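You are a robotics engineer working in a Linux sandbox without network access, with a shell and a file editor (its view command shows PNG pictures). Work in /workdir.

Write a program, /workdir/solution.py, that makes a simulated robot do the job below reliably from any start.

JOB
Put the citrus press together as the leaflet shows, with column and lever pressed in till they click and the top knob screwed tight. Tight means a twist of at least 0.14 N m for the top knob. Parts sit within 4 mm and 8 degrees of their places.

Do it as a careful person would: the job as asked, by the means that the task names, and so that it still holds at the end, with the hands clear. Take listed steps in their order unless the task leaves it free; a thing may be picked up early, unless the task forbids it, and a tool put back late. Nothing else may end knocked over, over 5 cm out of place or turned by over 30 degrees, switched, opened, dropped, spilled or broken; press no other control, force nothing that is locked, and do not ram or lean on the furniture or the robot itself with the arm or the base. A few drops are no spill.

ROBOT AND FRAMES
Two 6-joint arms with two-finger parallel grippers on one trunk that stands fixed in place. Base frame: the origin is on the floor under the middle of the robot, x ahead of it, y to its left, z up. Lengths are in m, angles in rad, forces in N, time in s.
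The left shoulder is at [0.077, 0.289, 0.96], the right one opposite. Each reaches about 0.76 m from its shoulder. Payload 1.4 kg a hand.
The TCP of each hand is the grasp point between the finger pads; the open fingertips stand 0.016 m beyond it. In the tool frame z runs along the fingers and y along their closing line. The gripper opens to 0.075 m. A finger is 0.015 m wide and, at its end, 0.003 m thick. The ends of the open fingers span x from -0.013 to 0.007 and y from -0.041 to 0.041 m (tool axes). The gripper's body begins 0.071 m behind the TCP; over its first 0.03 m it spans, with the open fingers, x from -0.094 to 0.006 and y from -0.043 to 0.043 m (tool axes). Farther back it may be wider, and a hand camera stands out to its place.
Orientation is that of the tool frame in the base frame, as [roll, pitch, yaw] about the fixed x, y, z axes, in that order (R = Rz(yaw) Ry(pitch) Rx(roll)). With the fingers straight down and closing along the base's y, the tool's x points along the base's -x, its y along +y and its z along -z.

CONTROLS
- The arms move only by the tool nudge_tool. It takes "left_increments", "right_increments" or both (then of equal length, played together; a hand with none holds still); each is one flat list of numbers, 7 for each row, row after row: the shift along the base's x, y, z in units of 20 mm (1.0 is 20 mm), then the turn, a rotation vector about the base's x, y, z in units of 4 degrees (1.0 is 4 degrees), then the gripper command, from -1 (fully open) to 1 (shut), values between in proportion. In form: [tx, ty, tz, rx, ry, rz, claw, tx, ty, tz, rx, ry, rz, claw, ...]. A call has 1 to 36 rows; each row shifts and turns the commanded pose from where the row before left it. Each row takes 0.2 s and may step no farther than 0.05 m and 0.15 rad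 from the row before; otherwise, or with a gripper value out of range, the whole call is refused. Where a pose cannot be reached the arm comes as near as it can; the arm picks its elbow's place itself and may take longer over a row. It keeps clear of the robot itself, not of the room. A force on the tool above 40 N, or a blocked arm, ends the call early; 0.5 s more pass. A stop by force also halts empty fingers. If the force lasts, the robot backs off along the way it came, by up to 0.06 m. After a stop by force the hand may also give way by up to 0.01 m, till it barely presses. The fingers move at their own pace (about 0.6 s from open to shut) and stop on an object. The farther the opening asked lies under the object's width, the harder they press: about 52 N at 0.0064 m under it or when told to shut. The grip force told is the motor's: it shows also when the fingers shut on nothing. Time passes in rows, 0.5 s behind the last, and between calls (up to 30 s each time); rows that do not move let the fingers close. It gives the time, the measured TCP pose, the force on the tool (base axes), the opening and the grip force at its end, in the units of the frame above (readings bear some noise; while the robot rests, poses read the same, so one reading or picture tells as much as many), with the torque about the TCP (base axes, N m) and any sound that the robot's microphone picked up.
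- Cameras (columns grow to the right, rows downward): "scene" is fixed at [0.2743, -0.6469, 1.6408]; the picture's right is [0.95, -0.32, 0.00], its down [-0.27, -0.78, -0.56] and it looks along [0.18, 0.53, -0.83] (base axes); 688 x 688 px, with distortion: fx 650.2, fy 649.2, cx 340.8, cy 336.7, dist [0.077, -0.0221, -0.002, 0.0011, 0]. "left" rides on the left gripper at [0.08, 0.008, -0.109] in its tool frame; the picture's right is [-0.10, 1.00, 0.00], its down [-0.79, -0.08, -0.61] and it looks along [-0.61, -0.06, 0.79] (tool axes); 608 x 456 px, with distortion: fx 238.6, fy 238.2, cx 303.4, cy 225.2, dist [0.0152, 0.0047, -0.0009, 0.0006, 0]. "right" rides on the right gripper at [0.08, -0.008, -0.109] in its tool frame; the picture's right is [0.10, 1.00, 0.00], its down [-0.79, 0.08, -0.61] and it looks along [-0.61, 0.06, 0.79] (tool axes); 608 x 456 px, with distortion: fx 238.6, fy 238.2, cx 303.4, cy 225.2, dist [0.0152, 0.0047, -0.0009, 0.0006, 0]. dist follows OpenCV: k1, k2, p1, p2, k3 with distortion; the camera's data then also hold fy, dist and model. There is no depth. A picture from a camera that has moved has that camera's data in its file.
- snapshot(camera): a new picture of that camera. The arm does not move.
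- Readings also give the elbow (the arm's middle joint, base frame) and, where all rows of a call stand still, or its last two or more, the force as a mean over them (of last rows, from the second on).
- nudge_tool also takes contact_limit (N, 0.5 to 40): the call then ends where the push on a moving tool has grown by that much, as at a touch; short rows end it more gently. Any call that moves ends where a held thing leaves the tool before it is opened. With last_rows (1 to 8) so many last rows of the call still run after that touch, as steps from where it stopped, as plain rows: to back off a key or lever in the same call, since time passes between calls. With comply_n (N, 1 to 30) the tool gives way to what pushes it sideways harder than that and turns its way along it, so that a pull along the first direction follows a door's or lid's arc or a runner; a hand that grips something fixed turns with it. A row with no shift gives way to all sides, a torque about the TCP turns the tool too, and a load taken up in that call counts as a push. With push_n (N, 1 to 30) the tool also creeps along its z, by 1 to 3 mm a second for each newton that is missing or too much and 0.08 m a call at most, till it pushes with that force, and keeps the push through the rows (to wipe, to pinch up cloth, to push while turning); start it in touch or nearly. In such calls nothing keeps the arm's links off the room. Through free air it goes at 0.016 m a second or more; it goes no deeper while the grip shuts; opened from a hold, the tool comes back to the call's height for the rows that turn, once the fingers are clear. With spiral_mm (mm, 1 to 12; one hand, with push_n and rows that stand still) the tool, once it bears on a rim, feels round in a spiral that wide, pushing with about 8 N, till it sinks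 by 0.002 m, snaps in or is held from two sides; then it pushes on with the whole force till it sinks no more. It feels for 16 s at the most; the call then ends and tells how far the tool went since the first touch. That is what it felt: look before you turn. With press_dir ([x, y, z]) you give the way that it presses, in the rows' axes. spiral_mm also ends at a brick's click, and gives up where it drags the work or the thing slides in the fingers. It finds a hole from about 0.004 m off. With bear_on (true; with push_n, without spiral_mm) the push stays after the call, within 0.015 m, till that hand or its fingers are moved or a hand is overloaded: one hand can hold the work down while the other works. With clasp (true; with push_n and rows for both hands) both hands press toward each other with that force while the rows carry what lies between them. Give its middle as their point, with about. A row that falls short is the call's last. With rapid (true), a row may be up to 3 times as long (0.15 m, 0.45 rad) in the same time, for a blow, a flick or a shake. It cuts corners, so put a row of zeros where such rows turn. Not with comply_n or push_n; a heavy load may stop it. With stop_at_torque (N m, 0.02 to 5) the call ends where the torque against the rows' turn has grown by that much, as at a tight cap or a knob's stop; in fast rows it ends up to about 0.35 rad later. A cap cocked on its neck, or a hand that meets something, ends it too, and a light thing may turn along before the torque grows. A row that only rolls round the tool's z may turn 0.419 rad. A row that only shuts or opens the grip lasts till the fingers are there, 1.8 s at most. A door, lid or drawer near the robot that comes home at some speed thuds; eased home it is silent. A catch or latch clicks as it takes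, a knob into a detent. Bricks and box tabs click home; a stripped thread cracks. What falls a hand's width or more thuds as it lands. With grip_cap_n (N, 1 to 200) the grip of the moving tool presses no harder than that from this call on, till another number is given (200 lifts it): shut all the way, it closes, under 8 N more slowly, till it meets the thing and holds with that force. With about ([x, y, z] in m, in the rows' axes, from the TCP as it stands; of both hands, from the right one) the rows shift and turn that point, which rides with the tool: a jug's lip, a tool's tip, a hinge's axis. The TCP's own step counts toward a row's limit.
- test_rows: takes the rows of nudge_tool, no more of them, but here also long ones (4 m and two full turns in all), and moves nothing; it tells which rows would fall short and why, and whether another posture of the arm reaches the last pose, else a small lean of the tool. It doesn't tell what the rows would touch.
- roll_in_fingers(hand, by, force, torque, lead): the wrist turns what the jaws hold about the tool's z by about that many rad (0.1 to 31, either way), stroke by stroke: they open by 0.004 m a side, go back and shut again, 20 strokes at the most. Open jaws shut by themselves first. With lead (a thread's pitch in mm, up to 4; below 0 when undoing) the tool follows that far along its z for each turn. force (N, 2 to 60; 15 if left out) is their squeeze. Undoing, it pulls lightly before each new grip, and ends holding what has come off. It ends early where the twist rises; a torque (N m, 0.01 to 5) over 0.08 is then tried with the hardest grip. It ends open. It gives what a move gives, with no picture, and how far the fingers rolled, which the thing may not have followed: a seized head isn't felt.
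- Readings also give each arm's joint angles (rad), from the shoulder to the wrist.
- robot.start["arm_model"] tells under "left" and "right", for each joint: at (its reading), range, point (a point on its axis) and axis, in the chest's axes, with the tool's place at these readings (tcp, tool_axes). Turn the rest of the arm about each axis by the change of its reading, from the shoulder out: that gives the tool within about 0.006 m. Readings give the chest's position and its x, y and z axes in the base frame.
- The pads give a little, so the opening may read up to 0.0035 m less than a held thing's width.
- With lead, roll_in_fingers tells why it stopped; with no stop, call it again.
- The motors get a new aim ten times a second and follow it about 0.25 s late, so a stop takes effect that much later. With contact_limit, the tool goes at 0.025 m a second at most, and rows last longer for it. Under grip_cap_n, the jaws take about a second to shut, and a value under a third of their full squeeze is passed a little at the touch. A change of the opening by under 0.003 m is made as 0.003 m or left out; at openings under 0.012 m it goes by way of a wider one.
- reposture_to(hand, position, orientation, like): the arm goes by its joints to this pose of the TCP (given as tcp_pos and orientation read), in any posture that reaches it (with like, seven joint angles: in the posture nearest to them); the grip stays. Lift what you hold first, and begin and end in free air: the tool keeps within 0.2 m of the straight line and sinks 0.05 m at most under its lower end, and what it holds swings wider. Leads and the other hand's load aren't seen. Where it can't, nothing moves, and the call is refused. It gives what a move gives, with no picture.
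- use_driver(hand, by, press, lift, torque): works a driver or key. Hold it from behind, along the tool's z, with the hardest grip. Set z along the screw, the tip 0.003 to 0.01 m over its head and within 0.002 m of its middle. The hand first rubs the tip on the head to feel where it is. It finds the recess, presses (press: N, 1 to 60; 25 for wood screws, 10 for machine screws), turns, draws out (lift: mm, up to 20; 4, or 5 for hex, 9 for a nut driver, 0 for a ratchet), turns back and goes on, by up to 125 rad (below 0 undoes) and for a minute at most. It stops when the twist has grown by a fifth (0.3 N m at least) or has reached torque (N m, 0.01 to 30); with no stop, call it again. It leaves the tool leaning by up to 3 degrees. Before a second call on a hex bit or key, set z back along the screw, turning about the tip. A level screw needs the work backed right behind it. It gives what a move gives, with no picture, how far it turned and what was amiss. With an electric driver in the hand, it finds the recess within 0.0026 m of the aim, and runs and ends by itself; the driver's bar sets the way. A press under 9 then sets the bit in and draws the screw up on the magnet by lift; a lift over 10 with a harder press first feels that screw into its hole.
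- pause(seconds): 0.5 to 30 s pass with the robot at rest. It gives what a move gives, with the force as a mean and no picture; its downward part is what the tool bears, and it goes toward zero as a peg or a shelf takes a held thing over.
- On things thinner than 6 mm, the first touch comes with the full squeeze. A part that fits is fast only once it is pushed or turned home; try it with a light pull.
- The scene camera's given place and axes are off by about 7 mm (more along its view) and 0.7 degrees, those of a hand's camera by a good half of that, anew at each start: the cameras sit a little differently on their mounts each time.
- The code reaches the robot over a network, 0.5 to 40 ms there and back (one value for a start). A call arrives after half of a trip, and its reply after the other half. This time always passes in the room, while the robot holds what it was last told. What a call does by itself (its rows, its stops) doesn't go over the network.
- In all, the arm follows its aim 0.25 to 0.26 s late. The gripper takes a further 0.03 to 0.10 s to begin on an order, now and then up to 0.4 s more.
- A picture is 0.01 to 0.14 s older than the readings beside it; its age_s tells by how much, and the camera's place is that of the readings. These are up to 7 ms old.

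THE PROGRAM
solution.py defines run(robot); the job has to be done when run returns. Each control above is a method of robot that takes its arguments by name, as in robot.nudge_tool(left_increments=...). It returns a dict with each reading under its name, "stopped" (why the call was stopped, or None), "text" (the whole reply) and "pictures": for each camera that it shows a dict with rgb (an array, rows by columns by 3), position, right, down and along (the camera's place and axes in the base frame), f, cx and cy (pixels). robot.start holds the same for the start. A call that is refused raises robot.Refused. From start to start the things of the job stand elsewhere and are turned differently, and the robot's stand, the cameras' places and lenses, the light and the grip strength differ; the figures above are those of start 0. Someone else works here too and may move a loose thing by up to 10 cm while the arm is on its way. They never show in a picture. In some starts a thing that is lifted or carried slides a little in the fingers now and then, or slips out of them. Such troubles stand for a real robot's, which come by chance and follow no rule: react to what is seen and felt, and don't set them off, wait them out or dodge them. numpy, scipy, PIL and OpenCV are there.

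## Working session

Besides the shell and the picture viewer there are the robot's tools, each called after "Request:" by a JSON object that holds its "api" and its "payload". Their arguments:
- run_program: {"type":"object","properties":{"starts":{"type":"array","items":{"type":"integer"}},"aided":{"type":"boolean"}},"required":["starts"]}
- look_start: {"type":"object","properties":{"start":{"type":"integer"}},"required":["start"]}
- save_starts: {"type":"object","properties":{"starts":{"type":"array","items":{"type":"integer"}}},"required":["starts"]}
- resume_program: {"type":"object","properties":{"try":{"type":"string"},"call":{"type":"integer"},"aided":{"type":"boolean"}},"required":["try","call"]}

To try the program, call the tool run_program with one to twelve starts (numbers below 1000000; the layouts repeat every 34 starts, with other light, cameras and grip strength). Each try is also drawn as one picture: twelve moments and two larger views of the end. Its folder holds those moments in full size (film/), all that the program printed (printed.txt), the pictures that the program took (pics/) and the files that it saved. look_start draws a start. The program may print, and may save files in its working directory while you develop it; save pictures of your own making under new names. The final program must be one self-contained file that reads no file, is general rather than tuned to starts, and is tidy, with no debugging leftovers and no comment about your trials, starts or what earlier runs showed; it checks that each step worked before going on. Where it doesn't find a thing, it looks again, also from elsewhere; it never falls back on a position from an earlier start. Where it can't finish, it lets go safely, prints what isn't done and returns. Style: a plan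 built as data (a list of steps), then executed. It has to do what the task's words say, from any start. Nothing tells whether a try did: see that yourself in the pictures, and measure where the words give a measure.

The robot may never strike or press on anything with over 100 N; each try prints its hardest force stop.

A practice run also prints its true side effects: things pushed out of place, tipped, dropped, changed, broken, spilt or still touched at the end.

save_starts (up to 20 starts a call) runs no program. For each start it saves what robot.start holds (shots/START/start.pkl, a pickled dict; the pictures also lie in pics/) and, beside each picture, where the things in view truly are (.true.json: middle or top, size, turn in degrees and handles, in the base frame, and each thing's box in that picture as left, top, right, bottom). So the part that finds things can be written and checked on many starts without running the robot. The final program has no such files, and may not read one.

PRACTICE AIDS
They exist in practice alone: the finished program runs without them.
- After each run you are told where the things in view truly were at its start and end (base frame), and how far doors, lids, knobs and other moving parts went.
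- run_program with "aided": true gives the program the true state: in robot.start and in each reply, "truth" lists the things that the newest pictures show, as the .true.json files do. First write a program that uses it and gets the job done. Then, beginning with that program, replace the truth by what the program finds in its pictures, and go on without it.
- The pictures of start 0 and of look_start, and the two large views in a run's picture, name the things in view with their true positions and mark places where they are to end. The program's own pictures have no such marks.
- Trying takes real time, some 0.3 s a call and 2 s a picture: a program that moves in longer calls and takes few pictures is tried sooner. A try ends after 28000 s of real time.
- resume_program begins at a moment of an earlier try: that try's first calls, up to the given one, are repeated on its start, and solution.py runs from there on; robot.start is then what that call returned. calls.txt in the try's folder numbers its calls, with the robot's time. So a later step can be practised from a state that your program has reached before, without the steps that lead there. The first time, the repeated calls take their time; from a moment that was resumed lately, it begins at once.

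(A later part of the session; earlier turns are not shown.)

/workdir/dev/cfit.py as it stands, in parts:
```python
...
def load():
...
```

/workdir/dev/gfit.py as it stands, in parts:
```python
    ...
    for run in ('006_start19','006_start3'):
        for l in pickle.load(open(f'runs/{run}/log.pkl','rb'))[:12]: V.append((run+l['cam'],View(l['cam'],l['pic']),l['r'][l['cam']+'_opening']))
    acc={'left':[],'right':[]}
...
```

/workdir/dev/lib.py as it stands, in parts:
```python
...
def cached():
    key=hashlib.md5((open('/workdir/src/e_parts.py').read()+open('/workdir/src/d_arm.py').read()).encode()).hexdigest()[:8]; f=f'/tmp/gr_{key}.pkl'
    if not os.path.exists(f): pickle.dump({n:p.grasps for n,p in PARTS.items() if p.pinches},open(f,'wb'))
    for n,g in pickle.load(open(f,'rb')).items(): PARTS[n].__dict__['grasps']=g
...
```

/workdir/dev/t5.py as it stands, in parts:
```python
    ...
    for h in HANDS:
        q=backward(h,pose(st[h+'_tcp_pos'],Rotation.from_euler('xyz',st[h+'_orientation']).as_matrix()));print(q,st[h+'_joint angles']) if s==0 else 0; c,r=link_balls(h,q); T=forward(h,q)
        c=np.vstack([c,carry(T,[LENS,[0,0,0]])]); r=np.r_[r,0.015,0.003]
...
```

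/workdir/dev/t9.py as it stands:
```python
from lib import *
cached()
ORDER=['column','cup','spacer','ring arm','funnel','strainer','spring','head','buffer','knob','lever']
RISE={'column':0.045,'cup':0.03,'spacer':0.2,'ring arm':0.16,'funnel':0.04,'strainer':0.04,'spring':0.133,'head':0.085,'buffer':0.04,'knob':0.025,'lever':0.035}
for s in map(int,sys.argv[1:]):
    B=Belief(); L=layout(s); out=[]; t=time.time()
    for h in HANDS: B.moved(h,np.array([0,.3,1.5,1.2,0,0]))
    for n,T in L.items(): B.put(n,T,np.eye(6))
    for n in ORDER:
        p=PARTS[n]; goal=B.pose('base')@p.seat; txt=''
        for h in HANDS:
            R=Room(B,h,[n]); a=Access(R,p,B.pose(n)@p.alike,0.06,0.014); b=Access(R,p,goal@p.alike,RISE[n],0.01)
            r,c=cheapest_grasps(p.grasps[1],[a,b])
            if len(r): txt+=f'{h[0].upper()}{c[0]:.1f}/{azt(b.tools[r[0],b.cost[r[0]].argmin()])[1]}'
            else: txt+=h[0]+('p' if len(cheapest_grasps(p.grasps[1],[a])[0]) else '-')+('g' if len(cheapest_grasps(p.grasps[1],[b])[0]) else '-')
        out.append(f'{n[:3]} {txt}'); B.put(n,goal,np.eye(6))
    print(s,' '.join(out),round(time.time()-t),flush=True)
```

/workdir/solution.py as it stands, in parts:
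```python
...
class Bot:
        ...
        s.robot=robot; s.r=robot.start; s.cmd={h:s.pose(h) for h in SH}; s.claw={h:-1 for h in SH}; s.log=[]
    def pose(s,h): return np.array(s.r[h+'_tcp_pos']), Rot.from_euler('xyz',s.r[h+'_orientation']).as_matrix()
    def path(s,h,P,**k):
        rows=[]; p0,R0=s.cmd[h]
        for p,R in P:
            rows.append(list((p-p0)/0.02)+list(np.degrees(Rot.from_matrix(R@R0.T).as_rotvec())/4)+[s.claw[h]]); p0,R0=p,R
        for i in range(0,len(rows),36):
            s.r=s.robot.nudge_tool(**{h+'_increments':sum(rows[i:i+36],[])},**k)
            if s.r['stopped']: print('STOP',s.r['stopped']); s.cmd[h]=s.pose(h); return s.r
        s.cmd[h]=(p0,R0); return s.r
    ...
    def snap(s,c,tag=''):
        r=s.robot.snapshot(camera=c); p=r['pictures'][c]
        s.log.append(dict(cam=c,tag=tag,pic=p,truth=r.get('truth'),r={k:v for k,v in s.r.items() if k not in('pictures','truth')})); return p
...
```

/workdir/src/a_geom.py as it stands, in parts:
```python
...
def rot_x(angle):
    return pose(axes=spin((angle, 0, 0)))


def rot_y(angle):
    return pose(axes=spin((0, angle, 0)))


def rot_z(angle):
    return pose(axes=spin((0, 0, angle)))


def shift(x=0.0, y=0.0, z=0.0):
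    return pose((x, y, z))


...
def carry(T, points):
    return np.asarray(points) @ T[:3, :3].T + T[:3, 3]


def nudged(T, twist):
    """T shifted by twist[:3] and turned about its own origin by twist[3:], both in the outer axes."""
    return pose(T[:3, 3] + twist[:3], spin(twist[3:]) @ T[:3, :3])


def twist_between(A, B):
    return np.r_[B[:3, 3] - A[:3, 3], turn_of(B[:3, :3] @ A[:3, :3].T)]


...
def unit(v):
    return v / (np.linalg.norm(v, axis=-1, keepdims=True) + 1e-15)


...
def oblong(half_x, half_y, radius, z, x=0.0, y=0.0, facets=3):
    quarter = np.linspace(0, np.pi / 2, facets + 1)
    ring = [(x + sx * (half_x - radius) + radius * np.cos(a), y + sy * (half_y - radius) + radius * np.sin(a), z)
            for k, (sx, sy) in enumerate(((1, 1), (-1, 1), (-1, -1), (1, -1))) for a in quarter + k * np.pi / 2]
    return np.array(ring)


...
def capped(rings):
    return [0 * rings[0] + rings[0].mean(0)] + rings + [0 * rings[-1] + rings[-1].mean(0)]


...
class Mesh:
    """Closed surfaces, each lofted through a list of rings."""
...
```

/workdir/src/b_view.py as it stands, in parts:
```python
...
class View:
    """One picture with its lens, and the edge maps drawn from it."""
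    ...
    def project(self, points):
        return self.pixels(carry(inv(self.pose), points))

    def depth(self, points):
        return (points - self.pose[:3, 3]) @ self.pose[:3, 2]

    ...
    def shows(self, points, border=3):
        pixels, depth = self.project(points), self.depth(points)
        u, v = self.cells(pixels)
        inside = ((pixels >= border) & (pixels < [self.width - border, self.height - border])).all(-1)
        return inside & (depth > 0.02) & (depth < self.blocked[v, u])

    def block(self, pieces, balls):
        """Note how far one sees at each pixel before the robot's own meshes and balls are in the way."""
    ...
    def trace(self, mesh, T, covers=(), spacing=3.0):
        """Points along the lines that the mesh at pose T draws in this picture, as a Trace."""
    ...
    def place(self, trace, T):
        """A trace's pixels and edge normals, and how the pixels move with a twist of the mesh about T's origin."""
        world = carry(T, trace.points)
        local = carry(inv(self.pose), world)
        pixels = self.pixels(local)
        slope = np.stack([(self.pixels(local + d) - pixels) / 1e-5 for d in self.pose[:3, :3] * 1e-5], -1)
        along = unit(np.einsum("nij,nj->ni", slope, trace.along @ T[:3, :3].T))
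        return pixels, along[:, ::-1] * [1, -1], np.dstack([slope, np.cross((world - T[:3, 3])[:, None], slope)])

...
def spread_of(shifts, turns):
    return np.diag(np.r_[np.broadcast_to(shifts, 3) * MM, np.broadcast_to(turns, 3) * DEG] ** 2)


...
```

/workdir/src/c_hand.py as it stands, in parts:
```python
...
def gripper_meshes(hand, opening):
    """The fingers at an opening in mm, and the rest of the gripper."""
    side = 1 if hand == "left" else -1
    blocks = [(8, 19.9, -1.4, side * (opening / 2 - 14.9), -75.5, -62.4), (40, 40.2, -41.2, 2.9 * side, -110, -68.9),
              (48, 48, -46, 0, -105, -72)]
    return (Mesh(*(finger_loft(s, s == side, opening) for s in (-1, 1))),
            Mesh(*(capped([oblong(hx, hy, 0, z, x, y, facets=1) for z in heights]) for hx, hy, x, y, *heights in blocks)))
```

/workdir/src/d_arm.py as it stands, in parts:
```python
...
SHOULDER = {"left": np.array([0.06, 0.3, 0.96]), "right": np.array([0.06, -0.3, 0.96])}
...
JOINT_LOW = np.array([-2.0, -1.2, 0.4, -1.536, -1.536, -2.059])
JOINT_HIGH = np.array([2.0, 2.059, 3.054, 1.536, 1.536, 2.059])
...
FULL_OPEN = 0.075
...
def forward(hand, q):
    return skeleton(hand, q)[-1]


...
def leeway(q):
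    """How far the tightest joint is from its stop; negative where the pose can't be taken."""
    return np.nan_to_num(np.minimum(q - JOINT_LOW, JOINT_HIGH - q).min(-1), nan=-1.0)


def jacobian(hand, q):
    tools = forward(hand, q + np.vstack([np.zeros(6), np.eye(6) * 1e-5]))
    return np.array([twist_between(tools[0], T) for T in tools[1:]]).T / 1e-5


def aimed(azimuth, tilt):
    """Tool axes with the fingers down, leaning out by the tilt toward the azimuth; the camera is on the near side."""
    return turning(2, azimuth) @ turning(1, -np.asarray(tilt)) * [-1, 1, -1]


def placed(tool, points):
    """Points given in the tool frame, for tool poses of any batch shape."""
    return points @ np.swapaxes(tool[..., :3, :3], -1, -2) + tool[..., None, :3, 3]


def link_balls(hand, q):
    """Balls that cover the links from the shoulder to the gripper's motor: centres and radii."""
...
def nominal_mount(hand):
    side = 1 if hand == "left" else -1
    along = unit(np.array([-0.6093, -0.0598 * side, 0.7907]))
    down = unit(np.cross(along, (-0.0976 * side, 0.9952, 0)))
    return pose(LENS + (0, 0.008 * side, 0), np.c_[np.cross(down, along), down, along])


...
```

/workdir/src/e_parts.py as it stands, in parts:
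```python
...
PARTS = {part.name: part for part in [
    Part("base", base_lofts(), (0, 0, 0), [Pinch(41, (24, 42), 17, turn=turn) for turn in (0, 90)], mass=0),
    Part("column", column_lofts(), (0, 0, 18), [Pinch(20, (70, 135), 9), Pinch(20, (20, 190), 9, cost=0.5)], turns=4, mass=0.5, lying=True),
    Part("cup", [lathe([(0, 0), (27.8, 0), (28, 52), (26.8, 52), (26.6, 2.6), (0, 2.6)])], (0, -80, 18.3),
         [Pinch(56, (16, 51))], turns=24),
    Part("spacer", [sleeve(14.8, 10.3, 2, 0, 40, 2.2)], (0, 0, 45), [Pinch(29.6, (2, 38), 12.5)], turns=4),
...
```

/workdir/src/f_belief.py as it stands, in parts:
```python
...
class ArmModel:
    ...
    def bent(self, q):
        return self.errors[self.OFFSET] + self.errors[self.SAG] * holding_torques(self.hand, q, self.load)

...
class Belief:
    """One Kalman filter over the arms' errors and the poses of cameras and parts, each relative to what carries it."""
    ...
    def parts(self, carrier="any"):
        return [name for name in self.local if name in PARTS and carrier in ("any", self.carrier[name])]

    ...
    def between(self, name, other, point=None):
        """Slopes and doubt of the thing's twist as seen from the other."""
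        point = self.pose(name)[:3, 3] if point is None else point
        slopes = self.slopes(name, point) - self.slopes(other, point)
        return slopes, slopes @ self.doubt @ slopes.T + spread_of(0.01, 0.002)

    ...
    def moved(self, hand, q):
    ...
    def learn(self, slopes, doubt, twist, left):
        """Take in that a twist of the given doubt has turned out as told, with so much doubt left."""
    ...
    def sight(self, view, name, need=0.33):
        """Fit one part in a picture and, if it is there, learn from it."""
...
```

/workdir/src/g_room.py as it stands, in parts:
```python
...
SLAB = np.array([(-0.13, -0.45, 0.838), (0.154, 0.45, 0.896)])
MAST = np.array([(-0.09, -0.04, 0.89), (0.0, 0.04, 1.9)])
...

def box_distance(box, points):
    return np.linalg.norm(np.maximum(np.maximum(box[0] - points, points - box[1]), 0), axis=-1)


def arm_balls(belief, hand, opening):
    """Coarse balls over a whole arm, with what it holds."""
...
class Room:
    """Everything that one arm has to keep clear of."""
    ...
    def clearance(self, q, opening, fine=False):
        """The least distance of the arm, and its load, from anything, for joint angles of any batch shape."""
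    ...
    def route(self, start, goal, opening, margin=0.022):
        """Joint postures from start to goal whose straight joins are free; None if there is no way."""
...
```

```bash
cd /workdir
cat > src/h_rig.py <<'E'


# ---------------------------------------------------------------- moving and looking

class Snag(Exception):
    """Something did not go as meant; the step that meets it tries anew."""


def other_hand(hand):
    return HANDS[1 - HANDS.index(hand)]


def raised(T, height):
    return shift(z=height) @ T


def eased(count):
    run = np.arange(1, count + 1) / count
    return run * run * (3 - 2 * run)


class Rig:
    """The robot with its belief: moves in the true base frame, and takes pictures into the belief."""

    DRAG = np.array([2.5, 5.0, 2.0, 4.0, 4.5, 3.5]) * 1e-3

    def __init__(self, robot):
        self.robot, self.belief, self.reply = robot, Belief(), robot.start
        self.aim = {hand: self.reading(hand) for hand in HANDS}
        self.asked = {hand: FULL_OPEN for hand in HANDS}
        self.bias = {hand: np.zeros(6) for hand in HANDS}
        self.way = {hand: np.zeros(6) for hand in HANDS}
        self.sounds = []
        self.note(robot.start)
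        for camera in ("scene", *HANDS):
            self.mount(View(camera, robot.start["pictures"][camera]))

    def mount(self, view):
        """Start a camera's pose off; a hand's camera is set right by the fingers that it sees."""
        name, hand = view.camera + " camera", view.camera if view.camera in HANDS else None
        local = nominal_mount(hand) if hand else view.told
        axes = np.kron(np.eye(2), local[:3, :3])
        doubt = spread_of((3, 3, 5.5), 0.35) if hand else spread_of((6, 6, 11), 0.6)
        self.belief.put(name, local, axes @ doubt @ axes.T, hand)
        if hand:
            view.pose, tool = self.belief.pose(name), self.tool(hand)
            fingers, body = gripper_meshes(hand, round(self.opening(hand) / MM))
            slopes, doubt = self.belief.between(hand, name)
            fit = Fit(view, fingers, tool, doubt, [(body, tool)])
            if fit.support > 0.4:
                self.belief.learn(slopes, doubt, fit.twist, fit.left)

    def reading(self, hand):
        return pose(self.reply[hand + "_tcp_pos"], Rotation.from_euler("xyz", self.reply[hand + "_orientation"]).as_matrix())

    def note(self, reply):
        self.reply = reply
        self.sounds += [str(value) for key, value in reply.items() if "sound" in key or "heard" in key]
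        for hand in HANDS:
            swing, lift, _, elbow, pitch, yaw, roll = reply[hand + "_joint angles"]
            side = 1 if hand == "right" else -1
            q = np.array([side * swing, lift, elbow, pitch, np.pi / 2 - yaw, side * roll])
            q += np.linalg.lstsq(jacobian(hand, q), twist_between(forward(hand, q), self.reading(hand)), rcond=0.02)[0]
            self.belief.moved(hand, q)

    def tool(self, hand):
        return self.belief.pose(hand)

    def joints(self, hand):
        return self.belief.arms[hand].q

    def opening(self, hand):
        return self.reply[hand + "_opening"]

    def room(self, hand, ignore=(), alone=False):
        other = other_hand(hand)
        return Room(self.belief, hand, ignore, None if alone else arm_balls(self.belief, other, self.opening(other)))

    def play(self, hand, aims, **options):
        """Send the commanded poses as rows; returns why they ended early, or None."""
        rows, last = [], self.aim[hand]
        for aim in aims:
            step = twist_between(last, aim)
            count = 1 + int(max(np.linalg.norm(step[:3]) / 0.048, np.linalg.norm(step[3:]) / 0.145))
            rows += [[*step[:3] / count / 0.02, *step[3:] / count / (4 * DEG), 1 - 2 * self.asked[hand] / FULL_OPEN]] * count
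            last = aim
        for first in range(0, len(rows), 36):
            flat = [float(x) for row in rows[first:first + 36] for x in row]
            self.note(self.robot.nudge_tool(**{hand + "_increments": flat}, **options))
            ended = self.reply["stopped"] or next((key for key in self.reply if "out of reach" in key), None)
            if ended:
                self.relax(hand)
                return ended
        self.aim[hand] = last
        return None

    def relax(self, hand):
        self.aim[hand], self.bias[hand], self.way[hand] = self.reading(hand), np.zeros(6), np.zeros(6)

    def follow(self, hand, postures, **options):
        """Go through joint postures, aiming ahead of each joint's friction and of the load's sag."""
        aims, last = [], self.joints(hand)
        for q in postures:
            if leeway(q) < -0.12:
                raise Snag("out of reach")
            self.way[hand] = np.clip(self.way[hand] + (q - last) / 0.002, -1, 1)
            aims.append(forward(hand, np.clip(q + self.way[hand] * self.DRAG + self.bias[hand], JOINT_LOW - [0, 0, 0.12, 0, 0, 0], JOINT_HIGH)))
            last = q
        return self.play(hand, aims, **options)

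    def travel(self, hand, goal, ignore=()):
        """Go to a joint posture by a free way."""
        path = self.room(hand, ignore).route(self.joints(hand), goal, self.opening(hand))
        if path is None:
            raise Snag("no free way")
        postures = []
        for a, b in zip(path, path[1:]):
            tools = forward(hand, np.linspace(a, b, 9))
            length, turn = np.sum([gap(A, B) for A, B in zip(tools, tools[1:])], 0)
            count = 2 + int(max(length / 0.03, turn / 0.095, abs(b - a).max() / 0.12))
            postures += [a + (b - a) * u for u in eased(count)] + [b]
        ended = self.follow(hand, postures)
        if ended:
            raise Snag(ended)

    def slide(self, hand, goal, step=0.012, start=None, **options):
        """Go to a tool pose in a straight line; returns why it ended early, or None."""
        start = self.tool(hand) if start is None else start
        twist = twist_between(start, goal)
        count = 1 + int(max(np.linalg.norm(twist[:3]) / step, np.linalg.norm(twist[3:]) / 0.06))
        tools = np.array([nudged(start, twist * u) for u in eased(count)])
        return self.follow(hand, self.belief.arms[hand].joints(tools), **options)

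    def settle(self, hand, goal, sideways=0.0008, upward=0.0015, point=(0, 0, 0), tries=8):
        """Correct in free air till a point of the tool frame is where the goal puts it; tells whether it got there."""
        wanted = self.belief.arms[hand].joints(goal)
        for attempt in range(tries + 1):
            miss = carry(goal, point) - carry(self.tool(hand), point)
            if np.linalg.norm(miss[:2]) < sideways and abs(miss[2]) < upward and gap(self.tool(hand), goal)[1] < 0.7 * DEG:
                return True
            if attempt < tries:
                self.bias[hand] = np.clip(self.bias[hand] + 0.6 * (wanted - self.joints(hand)), -0.05, 0.05)
                self.follow(hand, [wanted])
        return False

    def jaws(self, hand, opening, force=None):
        self.asked[hand] = opening
        self.play(hand, [self.aim[hand]], **({"grip_cap_n": force} if force else {}))

    def picture(self, camera):
        view = View(camera, self.robot.snapshot(camera=camera)["pictures"][camera])
        self.mask(view)
        return view

    def mask(self, view):
        view.pose = self.belief.pose(view.camera + " camera")
        pieces, centres, radii = [(TRUNK, np.eye(4))] if view.camera == "scene" else [], [], []
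        for hand, arm in self.belief.arms.items():
            pieces += [(mesh, self.tool(hand)) for mesh in gripper_meshes(hand, round(self.opening(hand) / MM))]
            links, sizes = link_balls(hand, arm.q + arm.bent(arm.q))
            centres += list(links)
            radii += list(sizes * 1.1)
            if hand != view.camera:
                centres += list(carry(self.tool(hand), [(x, 0, -0.123) for x in np.linspace(0.089, 0, 9)]))
                radii += [0.021] + [0.011] * 8
        view.block(pieces, (centres, radii))

    def study(self, view, first=()):
        """Learn from each part that the picture should show, the surest first; returns the fits by name."""
        belief, camera, worth = self.belief, view.camera + " camera", {}
        for name in belief.parts():
            points = carry(belief.pose(name), PARTS[name].hull)
            size = view.shows(points).sum() * (view.focal[0] * 0.008 / max(view.depth(points.mean(0)), 0.05)) ** 2
            if size > 500 or (name in first and size > 0):
                worth[name] = size / (np.trace(belief.between(name, camera)[1][:3, :3]) + 0.002 ** 2)
        return {name: belief.sight(view, name) for name in sorted(worth, key=worth.get, reverse=True)}

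    def look(self, camera, first=()):
        return self.study(self.picture(camera), first)

    def viewpoints(self, hand, target, distances):
        """Free postures from which the hand's camera sees the target, with the unit rays from the target to the camera."""
        room, mount = self.room(hand), self.belief.local[hand + " camera"]
        ahead = np.arctan2(*(target - SHOULDER[hand])[1::-1])
        turn, tilt, distance, aside = np.array(list(itertools.product(
            np.arange(-100, 101, 12.5) * DEG, np.arange(-10, 91, 10) * DEG, distances, (-0.5, 0, 0.5)))).T
        tools = np.tile(np.eye(4), (len(turn), 1, 1))
        tools[:, :3, :3] = aimed(ahead + turn, tilt)
        local = carry(mount, unit(np.c_[aside, 0 * aside - 0.42, 0 * aside + 1]) * distance[:, None])
        tools[:, :3, 3] = target - np.einsum("nij,nj->ni", tools[:, :3, :3], local)
        q = room.arm.joints(tools)
        able = leeway(q) > 0.1
        able[able] = room.clearance(q[able], self.opening(hand)) > 0.028
        rays = placed(tools[able], mount[None, :3, 3])[:, 0] - target
        return q[able], rays, abs(aside[able])
E
python - <<'E'
s=open('/workdir/src/g_room.py').read()
s=s.replace('''

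def box_distance''','''TRUNK = Mesh(*(capped([oblong(*(box[1] - box[0])[:2] / 2 / MM + 6, 0, z / MM, *box.mean(0)[:2] / MM, facets=1)
                       for z in np.linspace(*box[:, 2], 5)]) for box in (SLAB, MAST)))


def box_distance''',1)
open('/workdir/src/g_room.py','w').write(s)
E
cat > dev/hook.py <<'E'


# ======================= DEV HOOKS
import pickle, os, time, hashlib
np.set_printoptions(precision=1,suppress=True,linewidth=200)
_NAME={'press base':'base','ring arm':'ring arm','press head':'head','square spacer':'spacer','rubber buffer':'buffer','juice cup':'cup','juice funnel':'funnel','strainer cone':'strainer','top knob':'knob','return spring':'spring','square column':'column','press lever':'lever','press leaflet':'leaflet'}
_CEN={'base':(0,-55,22.5),'ring arm':(0,-51,13.5),'head':(7,-47.5,22.5),'column':(0,0,108),'lever':(0,0,71),'leaflet':(0,0,132.5)}
def _truepose(t):
    n=_NAME[t['name']]; c=np.array(_CEN.get(n,(0,0,t['size'][2]*500)))*MM; R=rot_z(t['yaw']*DEG)
    if n=='column': R=R@rot_y(-np.pi/2)
    if n=='lever': R=R@rot_x(-np.pi/2)
    ctr=np.array(t['centre'])
    if n not in('column','lever') and abs(t['foot_top_z'][0]-0.74)<0.0006: ctr[2]=0.74+c[2]
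    return shift(*ctr)@R@shift(*-c)
_LOG=open('log.txt','w'); _T0=time.time(); _RIG=[]; _TRUTH={}; _N=[0]
def log(*a): print('%6.1f'%(_RIG[0].reply['t'] if _RIG else 0),*a,file=_LOG,flush=True)
def tw(A,B): t=twist_between(A,B); return np.r_[t[:3]*1e3,t[3:]/DEG]
try:
    for _n,_g in pickle.load(open(_GRASPS,'rb')).items(): PARTS[_n].__dict__['grasps']=_g
except Exception as e: print('no grasp cache',e)
class _Robot:
    def __init__(s,r): s.r=r; s.start=r.start; s.Refused=r.Refused; s.keep(r.start)
    def keep(s,r):
        for t in r.get('truth') or []:
            if t['name'] in _NAME: _TRUTH[_NAME[t['name']]]=t
    def __getattr__(s,k):
        def f(**a):
            r=getattr(s.r,k)(**a); s.keep(r); _N[0]+=1
            odd={k:v for k,v in r.items() if v and not any(x in k for x in('tcp_pos','orientation','wrist_force','moment','opening','grasp_force','joint','elbow','chest','mean force','pictures','truth')) and k not in('t','text')}
            if odd and k!='snapshot': log('  REPLY',_N[0],odd)
            return r
        return f
_init=Rig.__init__
def _i(s,robot): _init(s,_Robot(robot)); _RIG[:]=[s]
Rig.__init__=_i
_study=Rig.study; os.makedirs('o',exist_ok=True)
def _s(s,view,first=()):
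    import copy
    pickle.dump((view.camera,view.rgb.astype(np.uint8),view.focal,view.middle,view.lens,view.told,s.belief.__dict__|{'arms':{h:a.__dict__ for h,a in s.belief.arms.items()}},{h:s.opening(h) for h in HANDS},dict(_TRUTH)),open(f'o/{_N[0]:04d}_{view.camera}.pkl','wb'))
    F=_study(s,view,first); view.pose=s.belief.pose(view.camera+' camera')
    im=cv2.resize(view.rgb[...,::-1].astype(np.uint8),None,fx=2,fy=2,interpolation=cv2.INTER_CUBIC)
    for n,f in F.items():
        if len(f.trace) and n in s.belief.local:
            for p in view.project(carry(s.belief.pose(n),f.trace.points)): cv2.circle(im,tuple(np.round(((p+0.5)*2-0.5)*4).astype(int)),2,(0,255,0) if f.good else (0,0,255),-1,cv2.LINE_AA,2)
    cv2.imwrite(f'o/{_N[0]:04d}_{view.camera}.jpg',im[:560] if view.camera!='scene' else im,[1,88])
    log(' look',_N[0],view.camera,' '.join(f"{n[:3]}{'' if f.good else '!'}:{f.support:.2f}/{f.surprise:.1f}" for n,f in F.items() if f.seen))
    return F
Rig.study=_s
def truth(*names):
    r=_RIG[0]; r.robot.snapshot(camera='scene')
    for n in names: t=_TRUTH[n]; log('  TRUTH',n,t['centre'],t['yaw'],t['tilt'],t['foot_top_z'],{k:v for k,v in t.items() if k not in('name','centre','yaw','tilt','foot_top_z','size')})
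E
cat > dev/build.py <<'E'
# usage: build.py [dev files...]  -> solution.py
import sys,glob,hashlib,os,subprocess
src=''.join(open(f).read() for f in sorted(glob.glob('/workdir/src/*.py')))
if len(sys.argv)>1:
    key=hashlib.md5((open('/workdir/src/e_parts.py').read()+open('/workdir/src/d_arm.py').read()).encode()).hexdigest()[:8]; f=f'/tmp/gr_{key}.pkl'
    if not os.path.exists(f): subprocess.run(['python','-c','import sys;sys.path.insert(0,"/workdir/dev");from lib import *;cached()'])
    src+=f'\n_GRASPS={f!r}\n'+''.join(open('/workdir/dev/'+f+'.py').read() for f in sys.argv[1:])
open('/workdir/solution.py','w').write(src); compile(src,'s','exec'); print(len(src.splitlines()),'lines')
E
cat > dev/e5.py <<'E'
def aided_start(robot):
    rig=Rig(robot); B=rig.belief; rng=np.random.default_rng(0)
    for n,t in _TRUTH.items():
        if n=='leaflet': continue
        B.put(n,nudged(_truepose(t),np.r_[rng.normal(size=2)*0.002,0,0,0,rng.normal()*DEG]),spread_of((5,5,1 if n=='lever' else 0.15),(2,2,3) if n=='lever' else (0.1,0.1,3 if n!='spring' else 90)))
    for c in ('scene',*HANDS):
        v=View(c,robot.start['pictures'][c]); rig.mask(v)
        if c=='scene': rig.study(v)
    centre=carry(B.pose('base'),PARTS['base'].mesh.centre)
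    for h in HANDS:
        seen=[]; home=rig.joints(h)
        for k in range(4):
            q,rays,aside=rig.viewpoints(h,centre,(0.28,0.34))
            low=B.arms[h].tool(q)[:,2,3]<0.86
            score=-9*low-0.3*aside+(np.min([np.linalg.norm(q-s,axis=1) for s in seen],0) if seen else -np.linalg.norm(q-home,axis=1))-3*np.maximum(0.6-unit(rays)[:,2],0)
            rig.travel(h,q[score.argmax()]); seen.append(rig.joints(h)); rig.look(h)
            log(h,rig.joints(h),tw(rig.reading(h),rig.tool(h)),np.sqrt(np.diag(B.between(h,'base')[1]))*[1e3,1e3,1e3,57,57,57])
        rig.travel(h,home)
    log({n:tw(_truepose(_TRUTH[n]),B.pose(n))[[0,1,2,5]] for n in B.parts()})
    return rig
def run(robot):
    rig=aided_start(robot); B=rig.belief; h='right'; rng=np.random.default_rng(1)
    for k in range(10):
        T=pose((rng.uniform(.42,.55),rng.uniform(-.3,-.15),rng.uniform(0.87,1.0)),aimed(rng.uniform(-.3,.3),rng.uniform(0.6,1.1)))
        rig.travel(h,B.arms[h].joints(raised(T,0.03))); e0=tw(rig.tool(h),raised(T,0.03)); rig.slide(h,T); E=[tw(rig.tool(h),T)]
        for i in range(6):
            if rig.settle(h,T,tries=0): break
            rig.settle(h,T,tries=1); E.append(tw(rig.tool(h),T))
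        log('travel',e0[:3],'slide',*[e[:3] for e in E],E[-1][3:],'bias',rig.bias[h]*1e3)
        E=[]
        for i in range(1,6): rig.slide(h,raised(T,-0.004*i)); E.append(tw(rig.tool(h),raised(T,-0.004*i)))
        log('   down',*[e[:3] for e in E])
E
python dev/build.py hook e5
```

```text
1335 lines
```

Request:
{"api": "run_program", "payload": {"starts": [8], "aided": true}}

```text
start 8: the program crashed; ended at 11 s after 4 calls; force stops 0; side effects: none; picture: runs/010_start8/film.png
truly, at the start (base frame, m): press base middle [0.465, -0.072, 0.762], turned -84.0 degrees; juice cup middle [0.301, -0.059, 0.766], turned -102.0 degrees; square spacer middle [0.401, 0.043, 0.76], turned -80.0 degrees; ring arm middle [0.521, 0.15, 0.753], turned 179.0 degrees; juice funnel middle [0.417, -0.22, 0.761], turned -123.0 degrees; strainer cone middle [0.324, -0.391, 0.76], turned -95.0 degrees; return spring middle [0.28, 0.136, 0.764], turned -78.0 degrees; press head middle [0.457, -0.392, 0.762], turned 165.0 degrees; rubber buffer middle [0.61, 0.256, 0.748], turned -74.0 degrees; square column middle [0.337, 0.16, 0.75], turned 91.0 degrees; top knob middle [0.556, -0.226, 0.752], turned 46.0 degrees; press lever middle [0.653, -0.321, 0.751], turned 179.0 degrees
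truly, at the end (base frame, m): press base middle [0.465, -0.072, 0.762], turned -84.0 degrees; juice cup middle [0.301, -0.059, 0.766], turned -102.0 degrees; square spacer middle [0.401, 0.043, 0.76], turned -80.0 degrees; ring arm middle [0.521, 0.15, 0.753], turned 179.0 degrees; juice funnel middle [0.417, -0.22, 0.761], turned -123.0 degrees; strainer cone middle [0.324, -0.391, 0.76], turned -95.0 degrees; return spring middle [0.28, 0.136, 0.764], turned -78.0 degrees; press head middle [0.457, -0.392, 0.762], turned 165.0 degrees; rubber buffer middle [0.61, 0.256, 0.748], turned -74.0 degrees; square column middle [0.337, 0.16, 0.75], turned 91.0 degrees; top knob middle [0.556, -0.226, 0.752], turned 46.0 degrees; press lever middle [0.653, -0.321, 0.751], turned 179.0 degrees; press leaflet middle [0.817, -0.061, 0.873], turned -88.0 degrees
Traceback (most recent call last):
  File "solution.py", line 1325, in run
    rig=aided_start(robot); B=rig.belief; h='right'; rng=np.random.default_rng(1)
  File "solution.py", line 1319, in aided_start
    rig.travel(h,q[score.argmax()]); seen.append(rig.joints(h)); rig.look(h)
    ~~~~~~~~~~^^^^^^^^^^^^^^^^^^^^^
  File "solution.py", line 1177, in travel
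    ended = self.follow(hand, postures)
  File "solution.py", line 1160, in follow
    raise Snag("out of reach")
<run_path>.Snag: out of reach
```

```bash
cd /workdir; cat $(ls -d runs/* | tail -1)/log.txt
```

```text
   0.0  look 0 scene hea:0.65/1.4 bas:0.70/0.3 rin:0.82/0.8 lev:0.76/0.5 col:0.78/0.7 spa:0.81/0.8 spr:0.53/0.4 str:0.93/0.4 buf:0.74/0.5
   4.4  look 2 left bas:0.71/2.1 rin:0.84/1.0 spa:0.78/0.8 fun:0.66/1.1 hea:0.63/1.1 buf:0.76/0.5 kno:0.78/0.4 lev:0.66/0.7
   4.4 left [-0.6  0.5  1.3  1.   0.2 -0.4] [-2.6 -5.7  6.2 -2.5 -2.5  0.5] [1.1 0.8 0.8 0.2 0.2 0.3]
  10.8  look 4 left bas!:0.09/2.4 fun!:0.12/2.4 hea!:0.09/0.8 cup!:0.14/2.7 spr!:0.14/3.2 kno!:0.10/3.3 str!:0.28/1.8 col!:0.02/0.5 spa!:0.01/0.1
  10.8 left [-0.6  0.8  0.7  1.8 -0.5  1.7] [-32.8 -28.4  72.6   0.9   1.9   0.6] [2.7 2.5 1.9 0.8 0.6 0.5]
```

```bash
cd /workdir; ls; ls src dev runs; wc -l src/*.py dev/*.py
```

```text
dev
pics
runs
shots
solution.py
src
start0
v
dev:
boxcal.py
build.py
cadm.py
cfit.pkl
cfit.py
crops.py
e1.py
e2.py
e3.py
e4.py
e5.py
efit.py
fr.py
gfit.pkl
gfit.py
hook.py
kin.py
lib.py
mont.py
show.py
stats.py
t1.py
t2.py
t3.py
t4.py
t5.py
t6.py
t7.py
t8.py
t9.py
x0.py

runs:
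003_start4
004_start1
005_start19
006_start19
006_start3
007_start7
008_start7
009_start17
009_start3
010_start8

src:
a_geom.py
b_view.py
c_hand.py
d_arm.py
e_parts.py
f_belief.py
g_room.py
h_rig.py
   211 src/a_geom.py
   233 src/b_view.py
    23 src/c_hand.py
   141 src/d_arm.py
   125 src/e_parts.py
   138 src/f_belief.py
   184 src/g_room.py
   195 src/h_rig.py
    30 dev/boxcal.py
     8 dev/build.py
    55 dev/cadm.py
    77 dev/cfit.py
    10 dev/crops.py
    30 dev/e1.py
    28 dev/e2.py
    21 dev/e3.py
     6 dev/e4.py
    32 dev/e5.py
    46 dev/efit.py
     7 dev/fr.py
    65 dev/gfit.py
    51 dev/hook.py
    25 dev/kin.py
    32 dev/lib.py
    12 dev/mont.py
     9 dev/show.py
    19 dev/stats.py
    14 dev/t1.py
    11 dev/t2.py
    11 dev/t3.py
    14 dev/t4.py
    16 dev/t5.py
    27 dev/t6.py
     5 dev/t7.py
    15 dev/t8.py
    17 dev/t9.py
    79 dev/x0.py
  2022 total
```

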